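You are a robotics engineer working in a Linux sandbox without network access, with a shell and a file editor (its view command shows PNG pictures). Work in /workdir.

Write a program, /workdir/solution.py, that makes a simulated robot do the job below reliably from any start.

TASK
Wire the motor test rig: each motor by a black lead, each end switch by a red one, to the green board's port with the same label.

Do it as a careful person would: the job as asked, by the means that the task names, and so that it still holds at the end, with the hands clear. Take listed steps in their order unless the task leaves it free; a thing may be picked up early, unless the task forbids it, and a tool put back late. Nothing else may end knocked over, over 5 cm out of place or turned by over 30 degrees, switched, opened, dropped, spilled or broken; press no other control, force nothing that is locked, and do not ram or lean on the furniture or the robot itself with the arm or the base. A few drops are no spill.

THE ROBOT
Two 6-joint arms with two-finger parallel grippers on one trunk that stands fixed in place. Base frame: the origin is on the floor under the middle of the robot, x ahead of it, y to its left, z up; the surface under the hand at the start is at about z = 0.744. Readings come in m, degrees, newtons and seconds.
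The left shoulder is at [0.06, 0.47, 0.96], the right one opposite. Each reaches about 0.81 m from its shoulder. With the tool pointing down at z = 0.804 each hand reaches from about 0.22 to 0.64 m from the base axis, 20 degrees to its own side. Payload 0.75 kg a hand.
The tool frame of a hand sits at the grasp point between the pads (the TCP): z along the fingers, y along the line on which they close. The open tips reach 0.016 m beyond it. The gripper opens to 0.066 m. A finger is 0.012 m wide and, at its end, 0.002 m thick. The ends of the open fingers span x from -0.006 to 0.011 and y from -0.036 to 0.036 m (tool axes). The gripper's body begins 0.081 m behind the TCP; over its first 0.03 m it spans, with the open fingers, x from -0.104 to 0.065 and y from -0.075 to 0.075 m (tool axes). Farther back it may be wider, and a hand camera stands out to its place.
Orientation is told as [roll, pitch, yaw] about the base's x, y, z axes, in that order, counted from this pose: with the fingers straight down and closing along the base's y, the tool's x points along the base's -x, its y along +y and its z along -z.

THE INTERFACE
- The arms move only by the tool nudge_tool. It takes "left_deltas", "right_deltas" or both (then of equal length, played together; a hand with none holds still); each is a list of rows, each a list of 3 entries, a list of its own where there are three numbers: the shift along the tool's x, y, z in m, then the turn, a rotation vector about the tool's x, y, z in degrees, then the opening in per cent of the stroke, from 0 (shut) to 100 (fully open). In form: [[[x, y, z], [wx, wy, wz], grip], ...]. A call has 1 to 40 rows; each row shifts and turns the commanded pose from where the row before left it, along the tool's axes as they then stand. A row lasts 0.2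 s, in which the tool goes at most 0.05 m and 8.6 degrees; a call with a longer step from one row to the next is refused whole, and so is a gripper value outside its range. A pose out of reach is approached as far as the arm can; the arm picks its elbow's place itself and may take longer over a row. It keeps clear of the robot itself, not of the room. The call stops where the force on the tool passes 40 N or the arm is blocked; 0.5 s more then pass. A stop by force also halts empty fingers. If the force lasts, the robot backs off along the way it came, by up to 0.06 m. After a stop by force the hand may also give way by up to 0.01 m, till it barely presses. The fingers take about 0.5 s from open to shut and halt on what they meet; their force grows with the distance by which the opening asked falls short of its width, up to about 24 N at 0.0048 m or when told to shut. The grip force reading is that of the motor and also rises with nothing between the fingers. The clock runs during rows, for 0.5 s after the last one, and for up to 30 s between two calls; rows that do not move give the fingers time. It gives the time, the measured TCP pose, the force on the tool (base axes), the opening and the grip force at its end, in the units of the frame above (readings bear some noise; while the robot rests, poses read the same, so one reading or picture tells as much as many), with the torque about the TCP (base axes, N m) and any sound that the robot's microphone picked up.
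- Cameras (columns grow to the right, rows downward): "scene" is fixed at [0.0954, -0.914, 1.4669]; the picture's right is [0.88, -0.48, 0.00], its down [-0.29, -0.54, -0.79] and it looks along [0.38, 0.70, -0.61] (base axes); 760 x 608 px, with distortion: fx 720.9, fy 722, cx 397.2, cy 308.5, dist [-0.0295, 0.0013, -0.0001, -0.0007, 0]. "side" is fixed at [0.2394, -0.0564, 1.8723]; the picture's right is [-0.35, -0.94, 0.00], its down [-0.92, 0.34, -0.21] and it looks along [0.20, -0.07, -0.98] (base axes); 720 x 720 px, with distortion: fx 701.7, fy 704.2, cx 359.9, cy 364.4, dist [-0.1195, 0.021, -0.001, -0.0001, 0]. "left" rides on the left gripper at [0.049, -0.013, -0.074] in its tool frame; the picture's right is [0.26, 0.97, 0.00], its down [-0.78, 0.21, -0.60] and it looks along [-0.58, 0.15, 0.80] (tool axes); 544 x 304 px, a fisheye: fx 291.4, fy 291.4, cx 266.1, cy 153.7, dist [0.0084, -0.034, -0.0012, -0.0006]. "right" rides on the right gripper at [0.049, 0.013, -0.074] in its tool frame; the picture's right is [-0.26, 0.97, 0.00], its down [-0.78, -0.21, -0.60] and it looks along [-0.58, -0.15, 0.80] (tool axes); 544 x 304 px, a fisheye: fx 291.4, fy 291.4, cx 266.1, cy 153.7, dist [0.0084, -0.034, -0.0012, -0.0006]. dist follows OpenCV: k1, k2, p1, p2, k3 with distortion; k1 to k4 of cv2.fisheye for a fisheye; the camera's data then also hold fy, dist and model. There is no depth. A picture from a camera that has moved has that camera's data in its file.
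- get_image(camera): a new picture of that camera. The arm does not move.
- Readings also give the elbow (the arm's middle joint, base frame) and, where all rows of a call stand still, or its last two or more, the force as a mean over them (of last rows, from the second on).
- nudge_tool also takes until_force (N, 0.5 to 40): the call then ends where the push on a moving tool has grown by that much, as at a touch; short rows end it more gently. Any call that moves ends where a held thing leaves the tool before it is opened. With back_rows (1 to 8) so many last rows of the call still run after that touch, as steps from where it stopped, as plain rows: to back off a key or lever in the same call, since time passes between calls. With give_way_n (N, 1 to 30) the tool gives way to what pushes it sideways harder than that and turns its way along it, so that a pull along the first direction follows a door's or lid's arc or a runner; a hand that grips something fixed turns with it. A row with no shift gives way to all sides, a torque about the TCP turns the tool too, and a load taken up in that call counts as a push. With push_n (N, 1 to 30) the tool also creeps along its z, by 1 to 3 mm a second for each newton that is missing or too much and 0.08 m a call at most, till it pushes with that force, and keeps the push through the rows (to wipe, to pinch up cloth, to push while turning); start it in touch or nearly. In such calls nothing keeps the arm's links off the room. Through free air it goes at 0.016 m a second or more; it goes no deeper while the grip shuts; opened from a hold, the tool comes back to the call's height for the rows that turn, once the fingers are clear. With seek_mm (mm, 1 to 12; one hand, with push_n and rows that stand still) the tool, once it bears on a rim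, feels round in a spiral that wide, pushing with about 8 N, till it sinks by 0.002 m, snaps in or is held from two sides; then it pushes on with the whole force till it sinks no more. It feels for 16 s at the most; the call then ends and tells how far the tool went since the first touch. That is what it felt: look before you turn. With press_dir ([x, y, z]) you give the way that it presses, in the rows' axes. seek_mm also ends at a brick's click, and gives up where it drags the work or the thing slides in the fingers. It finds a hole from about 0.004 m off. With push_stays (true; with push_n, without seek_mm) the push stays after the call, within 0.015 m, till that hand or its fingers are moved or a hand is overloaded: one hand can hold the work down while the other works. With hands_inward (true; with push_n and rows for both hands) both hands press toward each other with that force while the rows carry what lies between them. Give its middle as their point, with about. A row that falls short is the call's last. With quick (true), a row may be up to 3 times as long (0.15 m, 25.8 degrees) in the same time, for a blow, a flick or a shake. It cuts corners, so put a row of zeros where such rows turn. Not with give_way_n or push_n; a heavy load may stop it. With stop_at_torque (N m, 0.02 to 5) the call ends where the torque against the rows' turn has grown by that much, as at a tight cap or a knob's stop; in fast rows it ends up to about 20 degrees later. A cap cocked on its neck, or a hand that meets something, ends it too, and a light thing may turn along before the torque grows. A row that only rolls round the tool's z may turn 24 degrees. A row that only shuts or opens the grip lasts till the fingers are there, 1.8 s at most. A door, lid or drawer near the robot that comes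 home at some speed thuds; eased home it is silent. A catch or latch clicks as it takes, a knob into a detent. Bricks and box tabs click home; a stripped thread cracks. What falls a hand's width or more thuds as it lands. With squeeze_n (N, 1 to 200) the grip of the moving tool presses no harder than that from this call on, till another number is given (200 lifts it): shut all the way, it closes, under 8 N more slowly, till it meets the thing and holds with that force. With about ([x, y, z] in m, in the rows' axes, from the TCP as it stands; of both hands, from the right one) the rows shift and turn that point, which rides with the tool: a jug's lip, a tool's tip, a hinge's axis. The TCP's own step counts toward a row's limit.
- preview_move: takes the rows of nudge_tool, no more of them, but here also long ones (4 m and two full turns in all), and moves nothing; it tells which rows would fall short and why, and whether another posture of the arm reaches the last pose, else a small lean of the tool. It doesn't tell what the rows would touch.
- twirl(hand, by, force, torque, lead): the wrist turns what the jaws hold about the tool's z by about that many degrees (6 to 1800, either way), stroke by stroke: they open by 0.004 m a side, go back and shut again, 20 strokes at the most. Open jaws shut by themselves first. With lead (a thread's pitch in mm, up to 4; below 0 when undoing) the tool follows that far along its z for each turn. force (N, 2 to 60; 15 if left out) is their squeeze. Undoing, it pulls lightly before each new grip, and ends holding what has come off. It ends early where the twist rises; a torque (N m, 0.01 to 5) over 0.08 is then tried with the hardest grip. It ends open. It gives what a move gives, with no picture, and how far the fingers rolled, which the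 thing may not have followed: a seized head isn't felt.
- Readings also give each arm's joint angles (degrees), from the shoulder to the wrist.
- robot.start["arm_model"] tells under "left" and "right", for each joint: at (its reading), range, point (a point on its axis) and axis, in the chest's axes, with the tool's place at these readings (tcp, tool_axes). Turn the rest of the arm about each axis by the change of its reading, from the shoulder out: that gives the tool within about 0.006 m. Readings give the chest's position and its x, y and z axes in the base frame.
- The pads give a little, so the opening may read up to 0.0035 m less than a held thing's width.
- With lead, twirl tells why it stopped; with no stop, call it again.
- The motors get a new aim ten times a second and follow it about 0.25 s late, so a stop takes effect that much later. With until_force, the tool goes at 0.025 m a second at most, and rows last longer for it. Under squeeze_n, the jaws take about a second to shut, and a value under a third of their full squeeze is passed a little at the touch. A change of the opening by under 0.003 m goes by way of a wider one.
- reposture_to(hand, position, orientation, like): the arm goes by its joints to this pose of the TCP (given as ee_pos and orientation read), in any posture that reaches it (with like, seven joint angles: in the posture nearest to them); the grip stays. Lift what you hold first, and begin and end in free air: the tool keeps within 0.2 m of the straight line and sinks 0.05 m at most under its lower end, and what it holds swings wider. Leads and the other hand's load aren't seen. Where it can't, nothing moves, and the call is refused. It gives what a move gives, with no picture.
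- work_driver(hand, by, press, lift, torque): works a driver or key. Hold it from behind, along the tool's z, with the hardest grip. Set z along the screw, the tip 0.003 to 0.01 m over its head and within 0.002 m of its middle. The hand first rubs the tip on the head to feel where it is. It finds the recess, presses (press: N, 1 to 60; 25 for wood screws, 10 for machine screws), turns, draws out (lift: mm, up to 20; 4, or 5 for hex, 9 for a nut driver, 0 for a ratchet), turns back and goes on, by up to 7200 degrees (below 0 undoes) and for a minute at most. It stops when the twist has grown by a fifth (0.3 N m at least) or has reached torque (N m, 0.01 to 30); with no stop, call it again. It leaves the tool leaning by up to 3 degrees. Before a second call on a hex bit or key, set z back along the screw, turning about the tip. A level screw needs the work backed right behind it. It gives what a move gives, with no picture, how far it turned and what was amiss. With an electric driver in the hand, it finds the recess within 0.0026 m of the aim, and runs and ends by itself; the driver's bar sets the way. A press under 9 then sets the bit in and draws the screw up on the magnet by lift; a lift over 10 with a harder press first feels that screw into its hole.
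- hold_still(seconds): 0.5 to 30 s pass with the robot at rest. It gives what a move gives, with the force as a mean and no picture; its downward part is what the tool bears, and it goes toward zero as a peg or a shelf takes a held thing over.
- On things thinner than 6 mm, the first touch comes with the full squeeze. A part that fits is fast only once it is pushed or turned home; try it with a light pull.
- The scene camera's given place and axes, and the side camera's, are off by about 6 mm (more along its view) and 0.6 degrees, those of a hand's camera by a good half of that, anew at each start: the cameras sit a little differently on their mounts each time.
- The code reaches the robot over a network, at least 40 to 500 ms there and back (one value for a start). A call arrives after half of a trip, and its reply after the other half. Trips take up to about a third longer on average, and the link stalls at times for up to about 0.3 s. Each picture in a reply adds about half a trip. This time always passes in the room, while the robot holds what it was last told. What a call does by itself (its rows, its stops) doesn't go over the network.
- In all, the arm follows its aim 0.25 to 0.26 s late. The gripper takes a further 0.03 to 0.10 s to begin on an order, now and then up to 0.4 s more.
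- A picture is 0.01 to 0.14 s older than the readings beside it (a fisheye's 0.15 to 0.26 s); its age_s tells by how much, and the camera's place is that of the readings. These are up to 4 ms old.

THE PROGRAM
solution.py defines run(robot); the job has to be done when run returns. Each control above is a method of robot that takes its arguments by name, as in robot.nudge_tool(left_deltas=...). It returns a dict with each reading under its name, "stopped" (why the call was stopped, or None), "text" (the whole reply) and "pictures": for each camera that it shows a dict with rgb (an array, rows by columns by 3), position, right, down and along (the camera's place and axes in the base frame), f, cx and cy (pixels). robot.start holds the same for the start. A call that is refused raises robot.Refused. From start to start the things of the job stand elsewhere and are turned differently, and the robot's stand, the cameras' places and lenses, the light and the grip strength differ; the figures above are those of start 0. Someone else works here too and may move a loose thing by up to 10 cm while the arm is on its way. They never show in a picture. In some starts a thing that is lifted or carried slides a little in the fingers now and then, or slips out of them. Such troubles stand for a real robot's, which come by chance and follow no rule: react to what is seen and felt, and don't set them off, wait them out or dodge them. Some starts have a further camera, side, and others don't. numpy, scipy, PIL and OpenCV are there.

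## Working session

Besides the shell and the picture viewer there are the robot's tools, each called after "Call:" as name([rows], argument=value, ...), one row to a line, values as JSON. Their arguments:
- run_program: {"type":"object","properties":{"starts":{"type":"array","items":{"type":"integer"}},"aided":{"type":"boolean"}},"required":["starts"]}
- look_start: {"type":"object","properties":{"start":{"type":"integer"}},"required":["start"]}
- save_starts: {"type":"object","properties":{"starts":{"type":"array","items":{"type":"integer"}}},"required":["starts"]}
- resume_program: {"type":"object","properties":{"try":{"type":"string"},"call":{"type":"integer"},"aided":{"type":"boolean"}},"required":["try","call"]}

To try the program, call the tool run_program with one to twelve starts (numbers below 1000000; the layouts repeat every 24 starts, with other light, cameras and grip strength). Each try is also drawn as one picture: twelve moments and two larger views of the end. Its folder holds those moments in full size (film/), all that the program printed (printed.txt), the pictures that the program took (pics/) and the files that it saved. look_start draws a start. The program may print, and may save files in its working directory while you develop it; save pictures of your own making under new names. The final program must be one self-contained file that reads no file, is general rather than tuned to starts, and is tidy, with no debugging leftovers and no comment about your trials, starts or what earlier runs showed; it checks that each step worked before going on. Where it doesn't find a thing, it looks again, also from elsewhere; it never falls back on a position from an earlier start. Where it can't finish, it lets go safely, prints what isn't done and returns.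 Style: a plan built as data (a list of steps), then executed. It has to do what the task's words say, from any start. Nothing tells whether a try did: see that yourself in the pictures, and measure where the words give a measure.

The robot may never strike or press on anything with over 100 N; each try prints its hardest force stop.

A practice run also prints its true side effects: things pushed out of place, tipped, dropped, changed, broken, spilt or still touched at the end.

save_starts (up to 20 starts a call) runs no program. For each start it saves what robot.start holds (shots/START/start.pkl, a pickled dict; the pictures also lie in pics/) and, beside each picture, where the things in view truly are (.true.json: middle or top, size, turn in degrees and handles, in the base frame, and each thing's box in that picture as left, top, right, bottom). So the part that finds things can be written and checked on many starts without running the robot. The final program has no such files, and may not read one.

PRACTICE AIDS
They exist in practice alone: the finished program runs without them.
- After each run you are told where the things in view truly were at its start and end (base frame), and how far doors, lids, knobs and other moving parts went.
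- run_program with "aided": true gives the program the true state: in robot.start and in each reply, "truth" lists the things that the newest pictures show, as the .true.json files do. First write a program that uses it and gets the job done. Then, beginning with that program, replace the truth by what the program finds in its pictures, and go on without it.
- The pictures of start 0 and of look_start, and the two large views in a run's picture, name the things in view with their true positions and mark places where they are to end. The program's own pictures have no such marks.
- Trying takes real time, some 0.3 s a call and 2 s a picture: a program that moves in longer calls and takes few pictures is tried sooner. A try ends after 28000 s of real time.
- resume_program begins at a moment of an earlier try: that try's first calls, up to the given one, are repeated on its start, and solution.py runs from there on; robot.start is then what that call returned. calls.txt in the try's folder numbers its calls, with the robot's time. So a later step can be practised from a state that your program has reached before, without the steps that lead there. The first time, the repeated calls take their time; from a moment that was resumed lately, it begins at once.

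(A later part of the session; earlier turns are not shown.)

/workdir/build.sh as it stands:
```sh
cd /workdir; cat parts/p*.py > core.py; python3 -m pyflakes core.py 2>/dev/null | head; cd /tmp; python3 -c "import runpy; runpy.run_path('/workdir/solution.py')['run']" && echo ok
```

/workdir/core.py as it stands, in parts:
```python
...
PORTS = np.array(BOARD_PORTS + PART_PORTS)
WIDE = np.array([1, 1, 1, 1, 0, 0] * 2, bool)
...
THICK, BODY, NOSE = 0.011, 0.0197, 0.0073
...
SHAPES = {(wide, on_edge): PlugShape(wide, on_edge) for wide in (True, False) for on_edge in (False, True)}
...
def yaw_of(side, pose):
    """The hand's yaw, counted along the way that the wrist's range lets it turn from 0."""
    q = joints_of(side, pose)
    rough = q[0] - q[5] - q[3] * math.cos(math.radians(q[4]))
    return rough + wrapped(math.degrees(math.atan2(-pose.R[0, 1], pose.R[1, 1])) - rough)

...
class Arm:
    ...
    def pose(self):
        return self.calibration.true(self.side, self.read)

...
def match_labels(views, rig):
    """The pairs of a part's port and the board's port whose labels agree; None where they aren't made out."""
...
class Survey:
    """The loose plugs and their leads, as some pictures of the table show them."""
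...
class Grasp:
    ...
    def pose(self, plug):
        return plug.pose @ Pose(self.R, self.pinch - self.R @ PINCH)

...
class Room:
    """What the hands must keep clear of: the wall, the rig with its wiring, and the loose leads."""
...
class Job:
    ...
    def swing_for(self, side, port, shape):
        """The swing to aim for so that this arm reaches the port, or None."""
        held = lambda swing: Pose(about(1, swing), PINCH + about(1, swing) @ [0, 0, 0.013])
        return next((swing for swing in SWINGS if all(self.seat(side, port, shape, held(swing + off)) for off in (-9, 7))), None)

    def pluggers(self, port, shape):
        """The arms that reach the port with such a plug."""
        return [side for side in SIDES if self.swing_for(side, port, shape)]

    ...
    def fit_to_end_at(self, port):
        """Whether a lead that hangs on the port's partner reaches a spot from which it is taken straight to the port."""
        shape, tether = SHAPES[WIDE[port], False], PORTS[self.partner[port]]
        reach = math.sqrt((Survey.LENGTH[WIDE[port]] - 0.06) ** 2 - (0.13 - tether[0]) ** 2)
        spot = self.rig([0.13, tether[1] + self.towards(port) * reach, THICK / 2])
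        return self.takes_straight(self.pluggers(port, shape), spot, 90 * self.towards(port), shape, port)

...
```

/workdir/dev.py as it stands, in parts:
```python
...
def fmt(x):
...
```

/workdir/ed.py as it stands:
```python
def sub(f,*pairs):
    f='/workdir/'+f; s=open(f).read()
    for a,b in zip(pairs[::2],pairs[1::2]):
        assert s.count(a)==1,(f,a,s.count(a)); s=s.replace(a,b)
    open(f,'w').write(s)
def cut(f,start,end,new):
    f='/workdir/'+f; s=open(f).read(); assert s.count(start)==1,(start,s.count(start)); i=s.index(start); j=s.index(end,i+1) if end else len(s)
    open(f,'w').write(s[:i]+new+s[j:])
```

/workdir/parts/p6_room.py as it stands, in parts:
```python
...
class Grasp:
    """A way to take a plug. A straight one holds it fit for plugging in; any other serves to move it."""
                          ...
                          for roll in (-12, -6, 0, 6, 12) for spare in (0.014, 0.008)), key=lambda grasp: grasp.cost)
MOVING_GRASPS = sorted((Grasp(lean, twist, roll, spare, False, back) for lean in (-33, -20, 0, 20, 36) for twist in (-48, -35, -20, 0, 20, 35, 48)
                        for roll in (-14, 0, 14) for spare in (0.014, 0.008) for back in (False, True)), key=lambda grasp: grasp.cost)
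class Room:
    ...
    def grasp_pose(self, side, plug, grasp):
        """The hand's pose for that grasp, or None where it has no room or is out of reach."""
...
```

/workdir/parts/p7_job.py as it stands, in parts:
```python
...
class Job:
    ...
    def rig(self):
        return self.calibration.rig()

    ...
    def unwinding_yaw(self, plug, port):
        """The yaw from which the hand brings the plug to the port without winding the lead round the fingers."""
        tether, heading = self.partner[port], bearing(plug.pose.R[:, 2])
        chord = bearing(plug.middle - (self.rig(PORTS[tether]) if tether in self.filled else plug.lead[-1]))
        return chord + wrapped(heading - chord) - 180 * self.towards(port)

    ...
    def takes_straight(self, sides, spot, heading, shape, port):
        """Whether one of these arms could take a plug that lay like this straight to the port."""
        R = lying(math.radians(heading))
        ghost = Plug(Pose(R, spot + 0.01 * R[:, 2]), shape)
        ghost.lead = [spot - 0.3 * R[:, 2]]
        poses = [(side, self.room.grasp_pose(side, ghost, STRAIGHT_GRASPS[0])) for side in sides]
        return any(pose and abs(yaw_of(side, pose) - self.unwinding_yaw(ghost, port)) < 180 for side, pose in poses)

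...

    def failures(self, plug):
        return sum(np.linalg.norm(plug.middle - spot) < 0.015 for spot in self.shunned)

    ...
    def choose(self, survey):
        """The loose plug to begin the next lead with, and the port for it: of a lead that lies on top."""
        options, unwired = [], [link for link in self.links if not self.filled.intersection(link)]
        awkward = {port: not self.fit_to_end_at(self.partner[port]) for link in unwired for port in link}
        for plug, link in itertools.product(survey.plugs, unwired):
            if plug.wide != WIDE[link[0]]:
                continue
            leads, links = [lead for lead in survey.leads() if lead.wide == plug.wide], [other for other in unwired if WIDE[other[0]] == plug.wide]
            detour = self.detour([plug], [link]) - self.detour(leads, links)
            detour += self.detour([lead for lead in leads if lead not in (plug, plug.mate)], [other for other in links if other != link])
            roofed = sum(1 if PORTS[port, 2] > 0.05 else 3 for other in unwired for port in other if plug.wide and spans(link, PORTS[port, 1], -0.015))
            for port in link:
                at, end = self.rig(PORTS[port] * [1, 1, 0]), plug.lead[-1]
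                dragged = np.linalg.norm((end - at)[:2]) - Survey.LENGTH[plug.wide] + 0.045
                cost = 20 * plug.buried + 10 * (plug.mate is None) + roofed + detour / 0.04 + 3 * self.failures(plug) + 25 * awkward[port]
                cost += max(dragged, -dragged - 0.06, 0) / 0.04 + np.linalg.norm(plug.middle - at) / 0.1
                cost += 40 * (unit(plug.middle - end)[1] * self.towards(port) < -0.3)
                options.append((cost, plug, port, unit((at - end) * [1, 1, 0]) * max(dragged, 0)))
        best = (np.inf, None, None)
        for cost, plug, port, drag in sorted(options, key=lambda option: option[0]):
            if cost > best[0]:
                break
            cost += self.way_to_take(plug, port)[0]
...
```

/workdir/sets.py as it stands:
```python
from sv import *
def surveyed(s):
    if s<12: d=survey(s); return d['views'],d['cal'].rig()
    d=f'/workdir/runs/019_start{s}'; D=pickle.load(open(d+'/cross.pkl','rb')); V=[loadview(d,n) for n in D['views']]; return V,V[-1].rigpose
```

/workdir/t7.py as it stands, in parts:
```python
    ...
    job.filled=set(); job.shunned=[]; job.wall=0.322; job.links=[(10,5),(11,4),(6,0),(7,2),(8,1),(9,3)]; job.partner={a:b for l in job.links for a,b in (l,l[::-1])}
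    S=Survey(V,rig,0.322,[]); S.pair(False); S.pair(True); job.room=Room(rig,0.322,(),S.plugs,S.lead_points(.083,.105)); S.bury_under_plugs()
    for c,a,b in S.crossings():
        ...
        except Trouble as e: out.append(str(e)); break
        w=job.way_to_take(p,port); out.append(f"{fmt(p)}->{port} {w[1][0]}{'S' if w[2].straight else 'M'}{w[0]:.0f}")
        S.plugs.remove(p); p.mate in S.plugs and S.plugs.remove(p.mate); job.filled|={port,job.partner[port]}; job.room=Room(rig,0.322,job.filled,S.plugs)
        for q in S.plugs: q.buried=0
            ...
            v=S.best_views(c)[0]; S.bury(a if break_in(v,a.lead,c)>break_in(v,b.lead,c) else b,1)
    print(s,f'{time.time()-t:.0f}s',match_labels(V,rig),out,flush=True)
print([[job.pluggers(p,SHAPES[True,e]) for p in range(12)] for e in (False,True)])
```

```bash
cd /workdir; python3 - <<'E'
from ed import *
sub('t7.py',"Room(rig,0.322,(),S.plugs","Room(rig,0.322,(),(),S.plugs","Room(rig,0.322,job.filled,S.plugs)","Room(rig,0.322,job.filled,job.arches,S.plugs)",
"""f"{fmt(p)}->{port} {w[1][0]}""","""f"{(rig.inv(p.middle)[:2]*1000).round().astype(int)}{'+' if p.pose.R[1,2]>0 else '-'}>{port} {w[1][0]}""",
"""    print(s,f'{time.time()-t:.0f}s',match_labels(V,rig),out,flush=True)
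print([[job.pluggers(p,SHAPES[True,e]) for p in range(12)] for e in (False,True)])""",
"""    job.filled=set(); job.room=Room(rig,0.322)
    print(s,(rig.p[:2]*1000).round(),f'{time.time()-t:.0f}s',' | '.join(out).replace('  ',' '),flush=True)
    print('    ',' '.join(f"{p}:"+''.join(f'{x[0]}{job.swing_for(x,p,SHAPES[WIDE[p],False])}'.replace('13','') for x in job.pluggers(p,SHAPES[WIDE[p],False]))+'!'*(not job.fit_to_end_at(p)) for p in range(12)))""")
E
(python3 t7.py 0 1 2 3 4 5 6 7 8 9 > /tmp/a.txt 2>&1 &) ; python3 t7.py 10 11 12 13 14 16 17 20 21 22 > /tmp/b.txt 2>&1; sleep 10; cat /tmp/a.txt /tmp/b.txt
```

```text
0 [ 326. -183.] 2s [ 217 -409]->9 rS0 | [ 163 -266]->11 rS1 | [ 148 -364]->8 rS0 | [ 86 380]+>7 lS0 | [126 434]+>10 lS0 | [261 295]+>6 lM9
     0:r! 1:r 2:r 3:r 4:r 5:r 6:l! 7:lr 8:r 9:r 10:lr 11:r
1 [ 371. -232.] 1s [ 155 -258]->11 rS0 | [ 219 -438]->9 rS0 | [ 189 -376]->8 rS0 | [ 98 -76]->2 rS1 | [ 99 -13]->5 rS0 | [162 65]->0 rM6
     0:r! 1:r 2:r 3:r 4:r 5:r 6:lr! 7:lr 8:r 9:r 10:r 11:r
2 [ 322. -130.] 1s [ 53 412]+>6 lS0 | [148 335]+>10 lS0 | [ 130 -436]->9 rS0 | [ 126 -381]->8 rS0 | [ 58 -425]->11 rS0 | [229 417]+>7 lS1
     0:lr 1:r 2:r 3:r 4:r 5:r 6:l 7:lr19 8:r 9:r 10:lr 11:r
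3 [323. -76.] 5s [ 96 -397]->11 rS0 | [213 397]+>6 lS0 | [ 256 -328]->9 rS3 | [ 183 -282]->8 rS0 | [ 97 414]+>10 lS0 | [179 36]->2 lS1
     0:lr 1:lr 2:l25r! 3:r 4:lr 5:r! 6:l 7:l! 8:r 9:r 10:lr! 11:r
4 [325.  17.] 3s [112 424]+>10 lS0 | [166 459]+>6 lS0 | [ 107 -424]->11 rS0 | [ 156 -382]->9 rS0 | [174 362]+>7 lS0 | [228 -67]+>1 rS1
     0:lr 1:lr 2:lr 3:lr 4:lr25 5:lr 6:l 7:l 8:r 9:r 10:l 11:r
5 [ 373. -234.] 2s [ 104 -326]->11 rS0 | [ 212 -366]->9 rS0 | [ 197 -271]->8 rS0 | [145  7]->2 rS0 | [154 85]->5 rM6 | [192 451]+>6 lS4
     0:r! 1:r 2:r 3:r 4:r 5:r 6:lr! 7:lr 8:r 9:r 10:r 11:r
6 [ 322. -180.] 1s [110 357]+>10 lS0 | [ 140 -391]->9 rS0 | [ 91 -445]->11 rS0 | [ 219 -333]->8 rS0 | [276 -49]->2 rS6 | [264 428]+>6 lS6
     0:r! 1:r 2:r 3:r 4:r 5:r 6:l! 7:lr 8:r 9:r 10:lr 11:r
7 [327. -81.] 2s [ 147 -399]->9 rS0 | [176 442]+>6 lS0 | [96 69]+>4 rS3 | [ 213 -272]->8 rS0 | [131 410]+>10 lS0 | [225 264]+>7 lS5
     0:lr 1:lr 2:l25r! 3:r 4:lr 5:r! 6:l 7:l! 8:r 9:r 10:lr! 11:r
8 [320.  20.] 1s [ 86 353]+>10 lS0 | [ 97 -403]->11 rS0 | [ 182 -413]->9 rS0 | [ 220 -367]->8 rS0 | [297 297]+>6 lS2 | [174 343]+>7 lS0
     0:lr 1:lr 2:lr 3:lr 4:lr25 5:lr 6:l 7:l 8:r 9:r 10:l 11:r
9 [ 326. -182.] 2s [ 51 444]+>10 lS0 | [ 115 -350]->11 rS0 | [159 23]+>3 rS0 | [ 257 -391]->8 rS2 | [186 441]+>7 lS0 | [277 392]+>6 lS6
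     0:r! 1:r 2:r 3:r 4:r 5:r 6:l! 7:lr 8:r 9:r 10:lr 11:r
10 [ 329. -130.] 2s [ 95 -455]->9 rS0 | [ 104 -379]->11 rS0 | [ 78 456]+>6 lS0 | [ 158 -456]->8 rS0 | [134 366]+>10 lS0 | [228 375]+>7 lS2
     0:lr 1:r 2:r 3:r 4:r 5:r 6:l 7:lr25 8:r 9:r 10:lr 11:r
11 [319.  21.] 1s [113 323]+>10 lS0 | [ 99 -359]->11 rS0 | [ 118 -444]->9 rS0 | [201 435]+>6 lS0 | [180 28]->2 lS0 | [246 43]+>1 lM8
     0:lr 1:lr 2:lr 3:lr 4:lr25 5:lr 6:l 7:l 8:r 9:r 10:l 11:r
12 [ 381. -232.] 2s [ 178 -415]->9 rS0 | [108 281]+>10 rS0 | [ 122 -359]->8 rS0 | [101 34]+>4 rS0 | [121 425]+>7 lS1 | [205 369]+>6 lM6
     0:r! 1:r 2:r 3:r 4:r 5:r 6:lr19! 7:lr 8:r 9:r 10:r 11:r
13 [ 323. -134.] 2s [164 313]+>10 lS0 | [115 415]+>6 lS0 | [ 63 -404]->9 rS0 | [ 128 -521]->8 rS0 | [ 200 -315]->11 rS0 | [183 395]+>7 lS0
     0:lr 1:r 2:r 3:r 4:r 5:r 6:l 7:lr19 8:r 9:r 10:lr 11:r
14 [327. -84.] 2s [ 155 -438]->9 rS0 | [193 380]+>6 lS0 | [131 -3]+>4 rS0 | [ 216 -430]->8 rS0 | [ 97 407]+>7 lS0 | [148 421]+>10 lS0
     0:lr 1:lr 2:r! 3:r 4:lr 5:r! 6:l 7:l! 8:r 9:r 10:lr! 11:r
16 [ 330. -231.] 3s [ 98 -247]->11 rS3 | [ 70 -450]->9 rS0 | [124 396]+>10 lS1 | [ 219 -404]->8 rS0 | [166 23]->0 rS0 | [271  1]->2 rM9
     0:r 1:r 2:r 3:r 4:r 5:r 6:lr 7:lr 8:r 9:r 10:l19r 11:r
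17 [ 323. -230.] 3s [ 236 -452]->9 rS0 | [229 412]+>6 lS1 | [120 14]->5 rS0 | [ 258 -319]->8 rS3 | [ 152 -252]->11 rS0 | [291 -72]->2 rM10
     0:r 1:r 2:r 3:r 4:r 5:r 6:lr 7:lr 8:r 9:r 10:l19r 11:r
20 [328.  21.] 5s [ 138 -422]->11 rS0 | [ 231 -415]->9 rS0 | [209 431]+>6 lS0 | [101 306]+>10 lS5 | [ 92 483]+>7 lS0 | [ 276 -336]->8 rM9
     0:lr 1:lr 2:lr 3:lr 4:lr25 5:lr 6:l 7:l 8:r 9:r 10:l 11:r
21 [ 326. -229.] 3s [ 143 -312]->11 rS0 | [135 411]+>6 lS0 | [ 205 -278]->9 rS0 | [ 84 402]+>10 lS0 | [179 -3]->2 rS1 | [ 282 -373]->8 rM9
     0:r 1:r 2:r 3:r 4:r 5:r 6:lr 7:lr 8:r 9:r 10:l19r 11:r
22 [ 372. -131.] 2s [ 162 -406]->9 rS0 | [ 85 -425]->11 rS0 | [ 77 -379]->8 rS0 | [123 386]+>10 lS0 | [203 84]->0 rM7 | [269 -42]->2 rM9
     0:l19r! 1:r 2:r! 3:r 4:r 5:r! 6:l! 7:l! 8:r 9:r 10:lr! 11:r
```

```bash
cd /workdir; python3 - <<'E'
from ed import *
J='parts/p7_job.py'
cut(J,"        poses = [(side, self.room.grasp_pose(side, ghost","    def failures(",'''        poses = ((side, self.room.grasp_pose(side, ghost, grasp)) for side in sides for grasp in PLAIN_GRASPS)
        return any(pose and abs(yaw_of(side, pose) - self.unwinding_yaw(ghost, port)) < 180 for side, pose in poses)

    def awkwardness(self, port):
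        """The share of the spots within a half-wired lead's reach from which its plug can't be taken straight to this port."""
        shape, tether, towards = SHAPES[WIDE[port], False], PORTS[self.partner[port]], self.towards(port)
        sides, radius = self.pluggers(port, shape), Survey.LENGTH[WIDE[port]] - 0.06
        spots = [self.rig([x, tether[1] + towards * math.sqrt(radius ** 2 - (x - tether[0]) ** 2), THICK / 2]) for x in (0.12, 0.16)]
        return np.mean([not self.takes_straight(sides, spot, heading * towards, shape, port) for spot in spots for heading in (90, 70, 50)])

''')
sub(J,"awkward = {port: not self.fit_to_end_at(self.partner[port]) for","awkward = {port: self.awkwardness(self.partner[port]) for","25 * awkward[port]","25 * awkward[port] ** 2")
sub('parts/p6_room.py',"MOVING_GRASPS = sorted(","PLAIN_GRASPS = [Grasp(lean, twist, 0, 0.014, True) for lean, twist in ((-28, 0), (-22, 10), (-22, -10))]\nMOVING_GRASPS = sorted(")
sub('t7.py',"'!'*(not job.fit_to_end_at(p))","'!'*round(6*job.awkwardness(p))")
E
sh build.sh; (python3 t7.py 0 3 4 22 > /tmp/a.txt 2>&1 &) ; python3 t7.py 1 12 14 20 > /tmp/b.txt 2>&1; sleep 5; cat /tmp/a.txt /tmp/b.txt
```

```text
ok
0 [ 326. -183.] 2s [ 86 380]+>6 lS0 | [ 217 -409]->9 rS0 | [ 163 -266]->11 rS1 | [ 148 -364]->8 rS0 | [126 434]+>10 lS0 | [273 -55]->2 rM9
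     0:r! 1:r 2:r 3:r 4:r 5:r 6:l!!! 7:lr 8:r 9:r! 10:lr 11:r
3 [323. -76.] 6s [ 96 -397]->11 rS0 | [213 397]+>6 lS0 | [ 256 -328]->9 rS3 | [ 97 414]+>10 lS0 | [179 36]->2 lS1 | [ 183 -282]->8 rS0
     0:lr 1:lr 2:l25r! 3:r 4:lr 5:r! 6:l! 7:l! 8:r 9:r 10:lr!! 11:r
4 [325.  17.] 2s [112 424]+>10 lS0 | [166 459]+>6 lS0 | [ 107 -424]->11 rS0 | [ 156 -382]->9 rS0 | [174 362]+>7 lS0 | [228 -67]+>1 rS1
     0:lr 1:lr 2:lr 3:lr 4:lr25 5:lr 6:l! 7:l 8:r 9:r! 10:l 11:r
22 [ 372. -131.] 1s [ 162 -406]->9 rS0 | [123 386]+>10 lS0 | [203 84]->0 rM7 | [ 85 -425]->11 rS0 | [ 77 -379]->8 rS0 | [269 -42]->2 rM9
     0:l19r!!!!! 1:r 2:r!! 3:r 4:r 5:r! 6:l!!! 7:l!!!!! 8:r 9:r! 10:lr!!!! 11:r
1 [ 371. -232.] 2s [ 155 -258]->11 rS0 | [ 219 -438]->9 rS0 | [ 189 -376]->8 rS0 | [ 98 -76]->2 rS1 | [ 99 -13]->5 rS0 | [285 389]+>6 lM12
     0:r! 1:r 2:r 3:r 4:r 5:r 6:lr!!!! 7:lr 8:r 9:r! 10:r 11:r
12 [ 381. -232.] 2s [ 178 -415]->9 rS0 | [108 281]+>10 rS0 | [121 425]+>6 lS1 | [ 122 -359]->8 rS0 | [101 34]+>4 rS0 | [205 369]+>7 lM6
     0:r! 1:r 2:r 3:r 4:r 5:r 6:lr19!!!! 7:lr 8:r 9:r 10:r 11:r
14 [327. -84.] 2s [ 155 -438]->9 rS0 | [193 380]+>6 lS0 | [131 -3]+>4 rS0 | [ 216 -430]->8 rS0 | [ 97 407]+>7 lS0 | [148 421]+>10 lS0
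     0:lr 1:lr 2:r!! 3:r 4:lr 5:r! 6:l! 7:l!! 8:r 9:r! 10:lr!! 11:r
20 [328.  21.] 4s [ 138 -422]->11 rS0 | [ 231 -415]->9 rS0 | [209 431]+>6 lS0 | [ 92 483]+>7 lS0 | [101 306]+>10 lS0 | [ 276 -336]->8 rM9
     0:lr 1:lr 2:lr 3:lr 4:lr25 5:lr 6:l! 7:l 8:r 9:r! 10:l 11:r
```

Call:
run_program(starts=[0,1,3,4,6,7,8,9,11,14,17,22])

```text
start 0: the simulator could not run this start; take another

start 1: the program ran to its end; ended at 724 s after 325 calls; force stops 0; side effects: none; picture: runs/021_start1/film.png
truly, at the start (base frame, m): motor lead middle [0.512, -0.136, 0.744]; motor plug middle [0.538, 0.04, 0.745], turned -3.0 degrees; motor plug middle [0.469, -0.309, 0.745], turned -18.0 degrees; motor lead middle [0.561, -0.432, 0.743]; motor plug middle [0.596, -0.261, 0.745], turned -23.0 degrees; motor plug middle [0.564, -0.61, 0.745], turned 6.0 degrees; motor lead middle [0.595, -0.001, 0.743]; motor plug middle [0.66, 0.166, 0.745], turned -22.0 degrees; motor plug middle [0.534, -0.169, 0.745], turned -19.0 degrees; motor lead middle [0.615, -0.495, 0.743]; motor plug middle [0.637, -0.317, 0.745], turned -7.0 degrees; motor plug middle [0.594, -0.672, 0.745], turned -7.0 degrees; switch lead middle [0.532, -0.096, 0.743]; switch plug middle [0.58, 0.057, 0.745], turned -10.0 degrees; switch plug middle [0.47, -0.247, 0.745], turned -18.0 degrees; switch lead middle [0.586, -0.339, 0.743]
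truly, at the end (base frame, m): motor lead middle [0.512, -0.136, 0.744]; motor plug middle [0.538, 0.04, 0.745], turned -3.0 degrees; motor plug middle [0.469, -0.309, 0.745], turned -18.0 degrees; motor lead middle [0.561, -0.432, 0.743]; motor plug middle [0.596, -0.261, 0.745], turned -23.0 degrees; motor plug middle [0.564, -0.61, 0.745], turned 6.0 degrees; motor lead middle [0.595, -0.001, 0.743]; motor plug middle [0.66, 0.166, 0.745], turned -22.0 degrees; motor plug middle [0.534, -0.169, 0.745], turned -19.0 degrees; motor lead middle [0.302, -0.384, 0.817]; motor plug middle [0.345, -0.29, 0.774], turned 91.0 degrees; motor plug middle [0.352, -0.484, 0.754], turned -105.0 degrees; switch lead middle [0.532, -0.096, 0.743]; switch plug middle [0.58, 0.057, 0.745], turned -10.0 degrees; switch plug middle [0.47, -0.247, 0.745], turned -18.0 degrees; switch lead middle [0.412, -0.284, 0.832]
call last):
  File "/workdir/dev.py", line 133, in play
    for name,*args in plan: getattr(job,name)(*args)
                            ~~~~~~~~~~~~~~~~~^^^^^^^
  File "/workdir/core.py", line 1518, in wire_lead
    raise Trouble("too many goes have failed")
core.Trouble: too many goes have failed

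filled 3 t=709 real=1110 cpu=155

start 3: the program ran to its end; ended at 955 s after 413 calls; force stops 0; side effects: none; picture: runs/021_start3/film.png
truly, at the start (base frame, m): motor lead middle [0.547, 0.121, 0.743]; motor plug middle [0.614, 0.285, 0.745], turned -20.0 degrees; motor plug middle [0.503, -0.048, 0.745], turned -3.0 degrees; motor lead middle [0.46, -0.194, 0.743]; motor plug middle [0.415, -0.021, 0.745], turned 13.0 degrees; motor plug middle [0.508, -0.366, 0.745], turned 15.0 degrees; motor lead middle [0.542, 0.144, 0.744]; motor plug middle [0.536, 0.322, 0.745], turned -8.0 degrees; motor plug middle [0.582, -0.028, 0.745], turned 16.0 degrees; motor lead middle [0.559, -0.234, 0.743]; motor plug middle [0.538, -0.056, 0.745], turned 7.0 degrees; motor plug middle [0.58, -0.411, 0.745], turned 7.0 degrees; switch lead middle [0.439, 0.176, 0.743]; switch plug middle [0.42, 0.338, 0.745], turned 7.0 degrees; switch plug middle [0.458, 0.014, 0.745], turned 7.0 degrees; switch lead middle [0.442, -0.319, 0.743]
truly, at the end (base frame, m): motor lead middle [0.546, 0.121, 0.743]; motor plug middle [0.614, 0.285, 0.745], turned -20.0 degrees; motor plug middle [0.502, -0.048, 0.745], turned -3.0 degrees; motor lead middle [0.46, -0.194, 0.743]; motor plug middle [0.415, -0.021, 0.745], turned 13.0 degrees; motor plug middle [0.508, -0.366, 0.745], turned 15.0 degrees; motor lead middle [0.329, 0.09, 0.859]; motor plug middle [0.306, 0.205, 0.809], turned 90.0 degrees; motor plug middle [0.296, -0.019, 0.775], turned -91.0 degrees; motor lead middle [0.559, -0.234, 0.743]; motor plug middle [0.538, -0.056, 0.745], turned 7.0 degrees; motor plug middle [0.58, -0.411, 0.745], turned 7.0 degrees; switch lead middle [0.439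, 0.176, 0.743]; switch plug middle [0.42, 0.338, 0.745], turned 7.0 degrees; switch plug middle [0.458, 0.014, 0.745], turned 7.0 degrees; switch lead middle [0.342, -0.109, 0.811]
call last):
  File "/workdir/dev.py", line 133, in play
    for name,*args in plan: getattr(job,name)(*args)
                            ~~~~~~~~~~~~~~~~~^^^^^^^
  File "/workdir/core.py", line 1518, in wire_lead
    raise Trouble("too many goes have failed")
core.Trouble: too many goes have failed

filled 3 t=937 real=1472 cpu=245

start 4: the program ran to its end; ended at 1752 s after 726 calls; force stops 0; side effects: none; picture: runs/021_start4/film.png
truly, at the start (base frame, m): motor lead middle [0.455, 0.307, 0.744]; motor plug middle [0.493, 0.481, 0.745], turned -12.0 degrees; motor plug middle [0.418, 0.132, 0.745], turned -12.0 degrees; motor lead middle [0.459, -0.189, 0.743]; motor plug middle [0.436, -0.012, 0.745], turned 7.0 degrees; motor plug middle [0.481, -0.366, 0.745], turned 7.0 degrees; motor lead middle [0.509, 0.205, 0.743]; motor plug middle [0.498, 0.384, 0.745], turned 1.0 degrees; motor plug middle [0.532, 0.029, 0.745], turned 9.0 degrees; motor lead middle [0.577, -0.222, 0.743]; motor plug middle [0.55, -0.045, 0.745], turned 9.0 degrees; motor plug middle [0.604, -0.398, 0.745], turned 9.0 degrees; switch lead middle [0.46, 0.284, 0.743]; switch plug middle [0.437, 0.445, 0.745], turned 8.0 degrees; switch plug middle [0.479, 0.121, 0.745], turned 8.0 degrees; switch lead middle [0.442, -0.245, 0.743]
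truly, at the end (base frame, m): motor lead middle [0.322, 0.195, 0.859]; motor plug middle [0.306, 0.305, 0.809], turned 90.0 degrees; motor plug middle [0.295, 0.081, 0.774], turned -90.0 degrees; motor lead middle [0.318, -0.151, 0.863]; motor plug middle [0.296, -0.04, 0.774], turned 90.0 degrees; motor plug middle [0.306, -0.265, 0.809], turned -90.0 degrees; motor lead middle [0.325, 0.117, 0.855]; motor plug middle [0.306, 0.235, 0.809], turned 90.0 degrees; motor plug middle [0.295, 0.0, 0.774], turned -90.0 degrees; motor lead middle [0.577, -0.222, 0.743]; motor plug middle [0.55, -0.045, 0.745], turned 9.0 degrees; motor plug middle [0.604, -0.398, 0.745], turned 9.0 degrees; switch lead middle [0.375, 0.14, 0.839]; switch plug middle [0.3, 0.162, 0.773], turned 90.0 degrees; switch plug middle [0.462, 0.1, 0.752], turned 56.0 degrees; switch lead middle [0.312, -0.026, 0.838]
call last):
  File "/workdir/dev.py", line 133, in play
    for name,*args in plan: getattr(job,name)(*args)
                            ~~~~~~~~~~~~~~~~~^^^^^^^
  File "/workdir/core.py", line 1518, in wire_lead
    raise Trouble("too many goes have failed")
core.Trouble: too many goes have failed

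filled 9 t=1738 real=2172 cpu=342

start 6: the program ran to its end; ended at 1402 s after 670 calls; force stops 1, the hardest at 40 N; side effects: none; picture: runs/021_start6/film.png
truly, at the start (base frame, m): motor lead middle [0.563, -0.06, 0.743]; motor plug middle [0.53, 0.116, 0.745], turned 12.0 degrees; motor plug middle [0.6, -0.234, 0.745], turned 12.0 degrees; motor lead middle [0.442, -0.398, 0.743]; motor plug middle [0.425, -0.221, 0.745], turned 4.0 degrees; motor plug middle [0.465, -0.575, 0.745], turned 8.0 degrees; motor lead middle [0.59, 0.069, 0.743]; motor plug middle [0.583, 0.247, 0.745], turned -1.0 degrees; motor plug middle [0.629, -0.102, 0.745], turned 24.0 degrees; motor lead middle [0.558, -0.339, 0.743]; motor plug middle [0.559, -0.16, 0.745], turned 4.0 degrees; motor plug middle [0.543, -0.517, 0.745], turned -6.0 degrees; switch lead middle [0.426, 0.013, 0.743]; switch plug middle [0.429, 0.177, 0.745], turned -1.0 degrees; switch plug middle [0.423, -0.15, 0.745], turned -1.0 degrees; switch lead middle [0.417, -0.468, 0.746]
truly, at the end (base frame, m): motor lead middle [0.507, -0.103, 0.744]; motor plug middle [0.534, 0.068, 0.745], turned -22.0 degrees; motor plug middle [0.553, -0.265, 0.746], turned 25.0 degrees; motor lead middle [0.341, -0.362, 0.828]; motor plug middle [0.295, -0.242, 0.776], turned 90.0 degrees; motor plug middle [0.307, -0.466, 0.81], turned -89.0 degrees; motor lead middle [0.59, 0.069, 0.743]; motor plug middle [0.583, 0.247, 0.745], turned -1.0 degrees; motor plug middle [0.629, -0.102, 0.745], turned 24.0 degrees; motor lead middle [0.325, -0.281, 0.857]; motor plug middle [0.295, -0.16, 0.775], turned 91.0 degrees; motor plug middle [0.307, -0.395, 0.809], turned -90.0 degrees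; switch lead middle [0.342, -0.126, 0.837]; switch plug middle [0.3, -0.037, 0.773], turned 91.0 degrees; switch plug middle [0.366, -0.23, 0.774], turned -90.0 degrees; switch lead middle [0.319, -0.432, 0.822]
call last):
  File "/workdir/dev.py", line 133, in play
    for name,*args in plan: getattr(job,name)(*args)
                            ~~~~~~~~~~~~~~~~~^^^^^^^
  File "/workdir/core.py", line 1518, in wire_lead
    raise Trouble("too many goes have failed")
core.Trouble: too many goes have failed

filled 6 t=1401 real=2032 cpu=244

start 7: the program ran to its end; ended at 841 s after 312 calls; force stops 0; side effects: none; picture: runs/021_start7/film.png
truly, at the start (base frame, m): motor lead middle [0.49, 0.191, 0.743]; motor plug middle [0.499, 0.369, 0.745], turned -3.0 degrees; motor plug middle [0.48, 0.013, 0.745], turned -3.0 degrees; motor lead middle [0.494, -0.306, 0.743]; motor plug middle [0.515, -0.128, 0.745], turned -7.0 degrees; motor plug middle [0.472, -0.483, 0.745], turned -7.0 degrees; motor lead middle [0.567, 0.015, 0.743]; motor plug middle [0.546, 0.193, 0.745], turned 7.0 degrees; motor plug middle [0.59, -0.162, 0.745], turned 6.0 degrees; motor lead middle [0.562, -0.179, 0.744]; motor plug middle [0.594, -0.004, 0.746], turned -13.0 degrees; motor plug middle [0.537, -0.356, 0.745], turned -8.0 degrees; switch lead middle [0.452, 0.174, 0.743]; switch plug middle [0.455, 0.338, 0.745], turned -1.0 degrees; switch plug middle [0.449, 0.011, 0.745], turned -1.0 degrees; switch lead middle [0.42, -0.172, 0.743]
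truly, at the end (base frame, m): motor lead middle [0.49, 0.191, 0.743]; motor plug middle [0.499, 0.369, 0.745], turned -3.0 degrees; motor plug middle [0.48, 0.013, 0.745], turned -3.0 degrees; motor lead middle [0.339, -0.221, 0.841]; motor plug middle [0.295, -0.14, 0.774], turned 91.0 degrees; motor plug middle [0.415, -0.258, 0.752], turned -33.0 degrees; motor lead middle [0.567, 0.015, 0.743]; motor plug middle [0.546, 0.193, 0.745], turned 7.0 degrees; motor plug middle [0.59, -0.162, 0.745], turned 6.0 degrees; motor lead middle [0.562, -0.179, 0.744]; motor plug middle [0.594, -0.004, 0.746], turned -13.0 degrees; motor plug middle [0.537, -0.356, 0.745], turned -8.0 degrees; switch lead middle [0.452, 0.174, 0.743]; switch plug middle [0.455, 0.338, 0.745], turned -1.0 degrees; switch plug middle [0.449, 0.011, 0.745], turned -1.0 degrees; switch lead middle [0.42, -0.172, 0.743]
call last):
  File "/workdir/dev.py", line 133, in play
    for name,*args in plan: getattr(job,name)(*args)
                            ~~~~~~~~~~~~~~~~~^^^^^^^
  File "/workdir/core.py", line 1518, in wire_lead
    raise Trouble("too many goes have failed")
core.Trouble: too many goes have failed

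filled 1 t=822 real=1316 cpu=265

start 8: the program ran to its end; ended at 2006 s after 925 calls; force stops 0; side effects: none; picture: runs/021_start8/film.png
truly, at the start (base frame, m): motor lead middle [0.547, 0.192, 0.743]; motor plug middle [0.497, 0.364, 0.745], turned 15.0 degrees; motor plug middle [0.593, 0.02, 0.745], turned 15.0 degrees; motor lead middle [0.493, -0.219, 0.743]; motor plug middle [0.478, -0.041, 0.745], turned 5.0 degrees; motor plug middle [0.508, -0.397, 0.745], turned 5.0 degrees; motor lead middle [0.515, 0.179, 0.744]; motor plug middle [0.622, 0.316, 0.745], turned -52.0 degrees; motor plug middle [0.477, 0.016, 0.745], turned 6.0 degrees; motor lead middle [0.532, -0.172, 0.743]; motor plug middle [0.519, 0.006, 0.745], turned 4.0 degrees; motor plug middle [0.545, -0.35, 0.745], turned 4.0 degrees; switch lead middle [0.42, 0.211, 0.743]; switch plug middle [0.41, 0.374, 0.745], turned 3.0 degrees; switch plug middle [0.43, 0.048, 0.745], turned 3.0 degrees; switch lead middle [0.427, -0.224, 0.743]
truly, at the end (base frame, m): motor lead middle [0.519, 0.289, 0.758]; motor plug middle [0.539, 0.41, 0.749], turned -109.0 degrees; motor plug middle [0.384, 0.238, 0.759], turned 48.0 degrees; motor lead middle [0.28, -0.156, 0.839]; motor plug middle [0.295, -0.039, 0.774], turned 90.0 degrees; motor plug middle [0.306, -0.265, 0.809], turned -89.0 degrees; motor lead middle [0.345, 0.158, 0.853]; motor plug middle [0.306, 0.235, 0.809], turned 90.0 degrees; motor plug middle [0.282, 0.102, 0.768], turned -95.0 degrees; motor lead middle [0.304, -0.075, 0.862]; motor plug middle [0.295, 0.04, 0.775], turned 90.0 degrees; motor plug middle [0.306, -0.195, 0.809], turned -89.0 degrees; switch lead middle [0.356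, 0.077, 0.826]; switch plug middle [0.3, 0.162, 0.773], turned 90.0 degrees; switch plug middle [0.366, -0.03, 0.774], turned -90.0 degrees; switch lead middle [0.369, -0.02, 0.807]
call last):
  File "/workdir/dev.py", line 133, in play
    for name,*args in plan: getattr(job,name)(*args)
                            ~~~~~~~~~~~~~~~~~^^^^^^^
  File "/workdir/core.py", line 1518, in wire_lead
    raise Trouble("too many goes have failed")
core.Trouble: too many goes have failed

filled 9 t=2005 real=2555 cpu=297

start 9: the program ran to its end; ended at 1719 s after 848 calls; force stops 0; side effects: motor lead0 b is still touched; picture: runs/021_start9/film.png
truly, at the start (base frame, m): motor lead middle [0.5, 0.084, 0.743]; motor plug middle [0.513, 0.262, 0.745], turned -4.0 degrees; motor plug middle [0.487, -0.094, 0.745], turned -4.0 degrees; motor lead middle [0.479, -0.333, 0.743]; motor plug middle [0.483, -0.154, 0.745], turned -1.0 degrees; motor plug middle [0.476, -0.511, 0.745], turned -1.0 degrees; motor lead middle [0.575, 0.037, 0.743]; motor plug middle [0.605, 0.213, 0.745], turned -10.0 degrees; motor plug middle [0.545, -0.139, 0.745], turned -10.0 degrees; motor lead middle [0.564, -0.398, 0.743]; motor plug middle [0.547, -0.22, 0.745], turned 6.0 degrees; motor plug middle [0.582, -0.576, 0.745], turned 6.0 degrees; switch lead middle [0.413, 0.106, 0.743]; switch plug middle [0.375, 0.265, 0.745], turned 13.0 degrees; switch plug middle [0.451, -0.053, 0.745], turned 13.0 degrees; switch lead middle [0.427, -0.371, 0.743]
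truly, at the end (base frame, m): motor lead middle [0.247, -0.507, 0.975]; motor plug middle [0.233, -0.522, 0.803], turned 78.0 degrees; motor plug middle [0.236, -0.501, 1.152], turned 80.0 degrees; motor lead middle [0.319, -0.348, 0.854]; motor plug middle [0.295, -0.24, 0.774], turned 90.0 degrees; motor plug middle [0.306, -0.465, 0.809], turned -90.0 degrees; motor lead middle [0.316, -0.073, 0.862]; motor plug middle [0.306, 0.034, 0.809], turned 91.0 degrees; motor plug middle [0.296, -0.198, 0.777], turned -89.0 degrees; motor lead middle [0.333, -0.276, 0.85]; motor plug middle [0.295, -0.16, 0.774], turned 90.0 degrees; motor plug middle [0.307, -0.395, 0.809], turned -90.0 degrees; switch lead middle [0.355, -0.111, 0.811]; switch plug middle [0.3, -0.038, 0.773], turned 90.0 degrees; switch plug middle [0.366, -0.23, 0.774], turned 90.0 degrees; switch lead middle [0.346, -0.357, 0.836]
call last):
  File "/workdir/dev.py", line 133, in play
    for name,*args in plan: getattr(job,name)(*args)
                            ~~~~~~~~~~~~~~~~~^^^^^^^
  File "/workdir/core.py", line 1518, in wire_lead
    raise Trouble("too many goes have failed")
core.Trouble: too many goes have failed

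filled 9 t=1718 real=2299 cpu=296

start 11: the program ran to its end; ended at 1295 s after 565 calls; force stops 0; side effects: motor lead0 b is still touched; picture: runs/021_start11/film.png
truly, at the start (base frame, m): motor lead middle [0.508, 0.282, 0.743]; motor plug middle [0.527, 0.46, 0.745], turned -6.0 degrees; motor plug middle [0.49, 0.105, 0.745], turned -6.0 degrees; motor lead middle [0.482, -0.254, 0.743]; motor plug middle [0.522, -0.08, 0.745], turned -13.0 degrees; motor plug middle [0.441, -0.428, 0.745], turned -13.0 degrees; motor lead middle [0.55, 0.218, 0.743]; motor plug middle [0.595, 0.391, 0.745], turned -15.0 degrees; motor plug middle [0.505, 0.046, 0.745], turned -15.0 degrees; motor lead middle [0.594, -0.108, 0.743]; motor plug middle [0.571, 0.069, 0.745], turned 8.0 degrees; motor plug middle [0.619, -0.285, 0.745], turned 8.0 degrees; switch lead middle [0.433, 0.184, 0.743]; switch plug middle [0.438, 0.348, 0.745], turned -2.0 degrees; switch plug middle [0.427, 0.021, 0.745], turned -2.0 degrees; switch lead middle [0.441, -0.18, 0.743]
truly, at the end (base frame, m): motor lead middle [0.262, 0.508, 0.978]; motor plug middle [0.255, 0.498, 0.803], turned 68.0 degrees; motor plug middle [0.252, 0.507, 1.154], turned 82.0 degrees; motor lead middle [0.482, -0.254, 0.743]; motor plug middle [0.522, -0.08, 0.745], turned -13.0 degrees; motor plug middle [0.441, -0.428, 0.745], turned -13.0 degrees; motor lead middle [0.55, 0.218, 0.743]; motor plug middle [0.595, 0.391, 0.745], turned -15.0 degrees; motor plug middle [0.505, 0.046, 0.745], turned -15.0 degrees; motor lead middle [0.594, -0.108, 0.743]; motor plug middle [0.571, 0.069, 0.745], turned 8.0 degrees; motor plug middle [0.619, -0.285, 0.745], turned 8.0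 degrees; switch lead middle [0.305, 0.067, 0.791]; switch plug middle [0.3, 0.162, 0.773], turned -90.0 degrees; switch plug middle [0.365, -0.03, 0.775], turned -90.0 degrees; switch lead middle [0.35, -0.035, 0.838]
call last):
  File "/workdir/dev.py", line 133, in play
    for name,*args in plan: getattr(job,name)(*args)
                            ~~~~~~~~~~~~~~~~~^^^^^^^
  File "/workdir/core.py", line 1518, in wire_lead
    raise Trouble("too many goes have failed")
core.Trouble: too many goes have failed

filled 4 t=1294 real=1855 cpu=203

start 14: the program ran to its end; ended at 1507 s after 721 calls; force stops 0; side effects: none; picture: runs/021_start14/film.png
truly, at the start (base frame, m): motor lead middle [0.52, 0.126, 0.743]; motor plug middle [0.518, 0.304, 0.745], turned 2.0 degrees; motor plug middle [0.513, -0.051, 0.745], turned -1.0 degrees; motor lead middle [0.5, -0.345, 0.743]; motor plug middle [0.521, -0.168, 0.745], turned -7.0 degrees; motor plug middle [0.479, -0.523, 0.745], turned -7.0 degrees; motor lead middle [0.482, 0.163, 0.745]; motor plug middle [0.421, 0.331, 0.745], turned 16.0 degrees; motor plug middle [0.557, 0.001, 0.746], turned 27.0 degrees; motor lead middle [0.577, -0.339, 0.743]; motor plug middle [0.614, -0.164, 0.745], turned -12.0 degrees; motor plug middle [0.54, -0.513, 0.745], turned -12.0 degrees; switch lead middle [0.462, 0.182, 0.743]; switch plug middle [0.474, 0.345, 0.745], turned -4.0 degrees; switch plug middle [0.45, 0.019, 0.745], turned -4.0 degrees; switch lead middle [0.435, -0.242, 0.743]
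truly, at the end (base frame, m): motor lead middle [0.537, 0.149, 0.743]; motor plug middle [0.508, 0.325, 0.745], turned 5.0 degrees; motor plug middle [0.574, -0.026, 0.745], turned 11.0 degrees; motor lead middle [0.334, -0.254, 0.85]; motor plug middle [0.295, -0.14, 0.774], turned 90.0 degrees; motor plug middle [0.307, -0.365, 0.809], turned -90.0 degrees; motor lead middle [0.339, 0.093, 0.846]; motor plug middle [0.306, 0.205, 0.809], turned 89.0 degrees; motor plug middle [0.295, -0.02, 0.774], turned -90.0 degrees; motor lead middle [0.426, -0.26, 0.831]; motor plug middle [0.563, -0.205, 0.748], turned -62.0 degrees; motor plug middle [0.307, -0.295, 0.809], turned -90.0 degrees; switch lead middle [0.358, -0.016, 0.826]; switch plug middle [0.3, 0.062, 0.773], turned 91.0 degrees; switch plug middle [0.367, -0.13, 0.775], turned -90.0 degrees; switch lead middle [0.355, -0.134, 0.836]
call last):
  File "/workdir/dev.py", line 133, in play
    for name,*args in plan: getattr(job,name)(*args)
                            ~~~~~~~~~~~~~~~~~^^^^^^^
  File "/workdir/core.py", line 1518, in wire_lead
    raise Trouble("too many goes have failed")
core.Trouble: too many goes have failed

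filled 9 t=1494 real=2073 cpu=311

start 17: the program ran to its end; ended at 1067 s after 441 calls; force stops 0; side effects: none; picture: runs/021_start17/film.png
truly, at the start (base frame, m): motor lead middle [0.612, -0.127, 0.743]; motor plug middle [0.611, 0.052, 0.745], turned 1.0 degrees; motor plug middle [0.614, -0.305, 0.745], turned 1.0 degrees; motor lead middle [0.547, -0.378, 0.744]; motor plug middle [0.505, -0.205, 0.745], turned 13.0 degrees; motor plug middle [0.583, -0.552, 0.745], turned 10.0 degrees; motor lead middle [0.494, 0.019, 0.744]; motor plug middle [0.555, 0.187, 0.745], turned -20.0 degrees; motor plug middle [0.431, -0.148, 0.745], turned -20.0 degrees; motor lead middle [0.508, -0.522, 0.747]; motor plug middle [0.397, -0.388, 0.754], turned 54.0 degrees; motor plug middle [0.561, -0.686, 0.745], turned 5.0 degrees; switch lead middle [0.464, -0.057, 0.743]; switch plug middle [0.484, 0.105, 0.745], turned -7.0 degrees; switch plug middle [0.443, -0.219, 0.745], turned -7.0 degrees; switch lead middle [0.538, -0.335, 0.743]
truly, at the end (base frame, m): motor lead middle [0.612, -0.127, 0.743]; motor plug middle [0.611, 0.052, 0.745], turned 1.0 degrees; motor plug middle [0.614, -0.305, 0.745], turned 1.0 degrees; motor lead middle [0.547, -0.378, 0.744]; motor plug middle [0.505, -0.205, 0.745], turned 13.0 degrees; motor plug middle [0.583, -0.552, 0.745], turned 10.0 degrees; motor lead middle [0.32, -0.085, 0.845]; motor plug middle [0.273, -0.036, 0.763], turned 102.0 degrees; motor plug middle [0.296, -0.17, 0.774], turned -90.0 degrees; motor lead middle [0.316, -0.402, 0.865]; motor plug middle [0.296, -0.29, 0.774], turned 90.0 degrees; motor plug middle [0.307, -0.515, 0.809], turned -90.0 degrees; switch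 lead middle [0.464, -0.057, 0.743]; switch plug middle [0.484, 0.105, 0.745], turned -7.0 degrees; switch plug middle [0.443, -0.219, 0.745], turned -7.0 degrees; switch lead middle [0.539, -0.335, 0.743]
call last):
  File "/workdir/dev.py", line 133, in play
    for name,*args in plan: getattr(job,name)(*args)
                            ~~~~~~~~~~~~~~~~~^^^^^^^
  File "/workdir/core.py", line 1518, in wire_lead
    raise Trouble("too many goes have failed")
core.Trouble: too many goes have failed

filled 3 t=1049 real=1555 cpu=298

start 22: the program ran to its end; ended at 1338 s after 540 calls; force stops 0; side effects: none; picture: runs/021_start22/film.png
truly, at the start (base frame, m): motor lead middle [0.649, 0.003, 0.743]; motor plug middle [0.676, 0.179, 0.745], turned -14.0 degrees; motor plug middle [0.642, -0.175, 0.745], turned 0.0 degrees; motor lead middle [0.552, -0.362, 0.743]; motor plug middle [0.567, -0.184, 0.745], turned -5.0 degrees; motor plug middle [0.537, -0.54, 0.745], turned -5.0 degrees; motor lead middle [0.62, 0.123, 0.743]; motor plug middle [0.665, 0.296, 0.745], turned -14.0 degrees; motor plug middle [0.575, -0.05, 0.745], turned -15.0 degrees; motor lead middle [0.48, -0.336, 0.744]; motor plug middle [0.508, -0.16, 0.745], turned -10.0 degrees; motor plug middle [0.452, -0.513, 0.745], turned -7.0 degrees; switch lead middle [0.501, 0.097, 0.743]; switch plug middle [0.498, 0.26, 0.745], turned 1.0 degrees; switch plug middle [0.504, -0.067, 0.745], turned 1.0 degrees; switch lead middle [0.481, -0.399, 0.743]
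truly, at the end (base frame, m): motor lead middle [0.649, 0.003, 0.743]; motor plug middle [0.676, 0.179, 0.745], turned -14.0 degrees; motor plug middle [0.642, -0.175, 0.745], turned 0.0 degrees; motor lead middle [0.39, -0.308, 0.834]; motor plug middle [0.345, -0.19, 0.774], turned 90.0 degrees; motor plug middle [0.357, -0.415, 0.81], turned -90.0 degrees; motor lead middle [0.62, 0.123, 0.743]; motor plug middle [0.665, 0.296, 0.745], turned -14.0 degrees; motor plug middle [0.575, -0.05, 0.745], turned -15.0 degrees; motor lead middle [0.463, -0.22, 0.764]; motor plug middle [0.524, -0.071, 0.751], turned -29.0 degrees; motor plug middle [0.468, -0.392, 0.749], turned 13.0 degrees; switch lead middle [0.446, -0.003, 0.783]; switch plug middle [0.351, 0.012, 0.773], turned 90.0 degrees; switch plug middle [0.49, -0.116, 0.745], turned -10.0 degrees; switch lead middle [0.418, -0.191, 0.8]
call last):
  File "/workdir/dev.py", line 133, in play
    for name,*args in plan: getattr(job,name)(*args)
                            ~~~~~~~~~~~~~~~~~^^^^^^^
  File "/workdir/core.py", line 1518, in wire_lead
    raise Trouble("too many goes have failed")
core.Trouble: too many goes have failed

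filled 5 t=1320 real=1802 cpu=297
```

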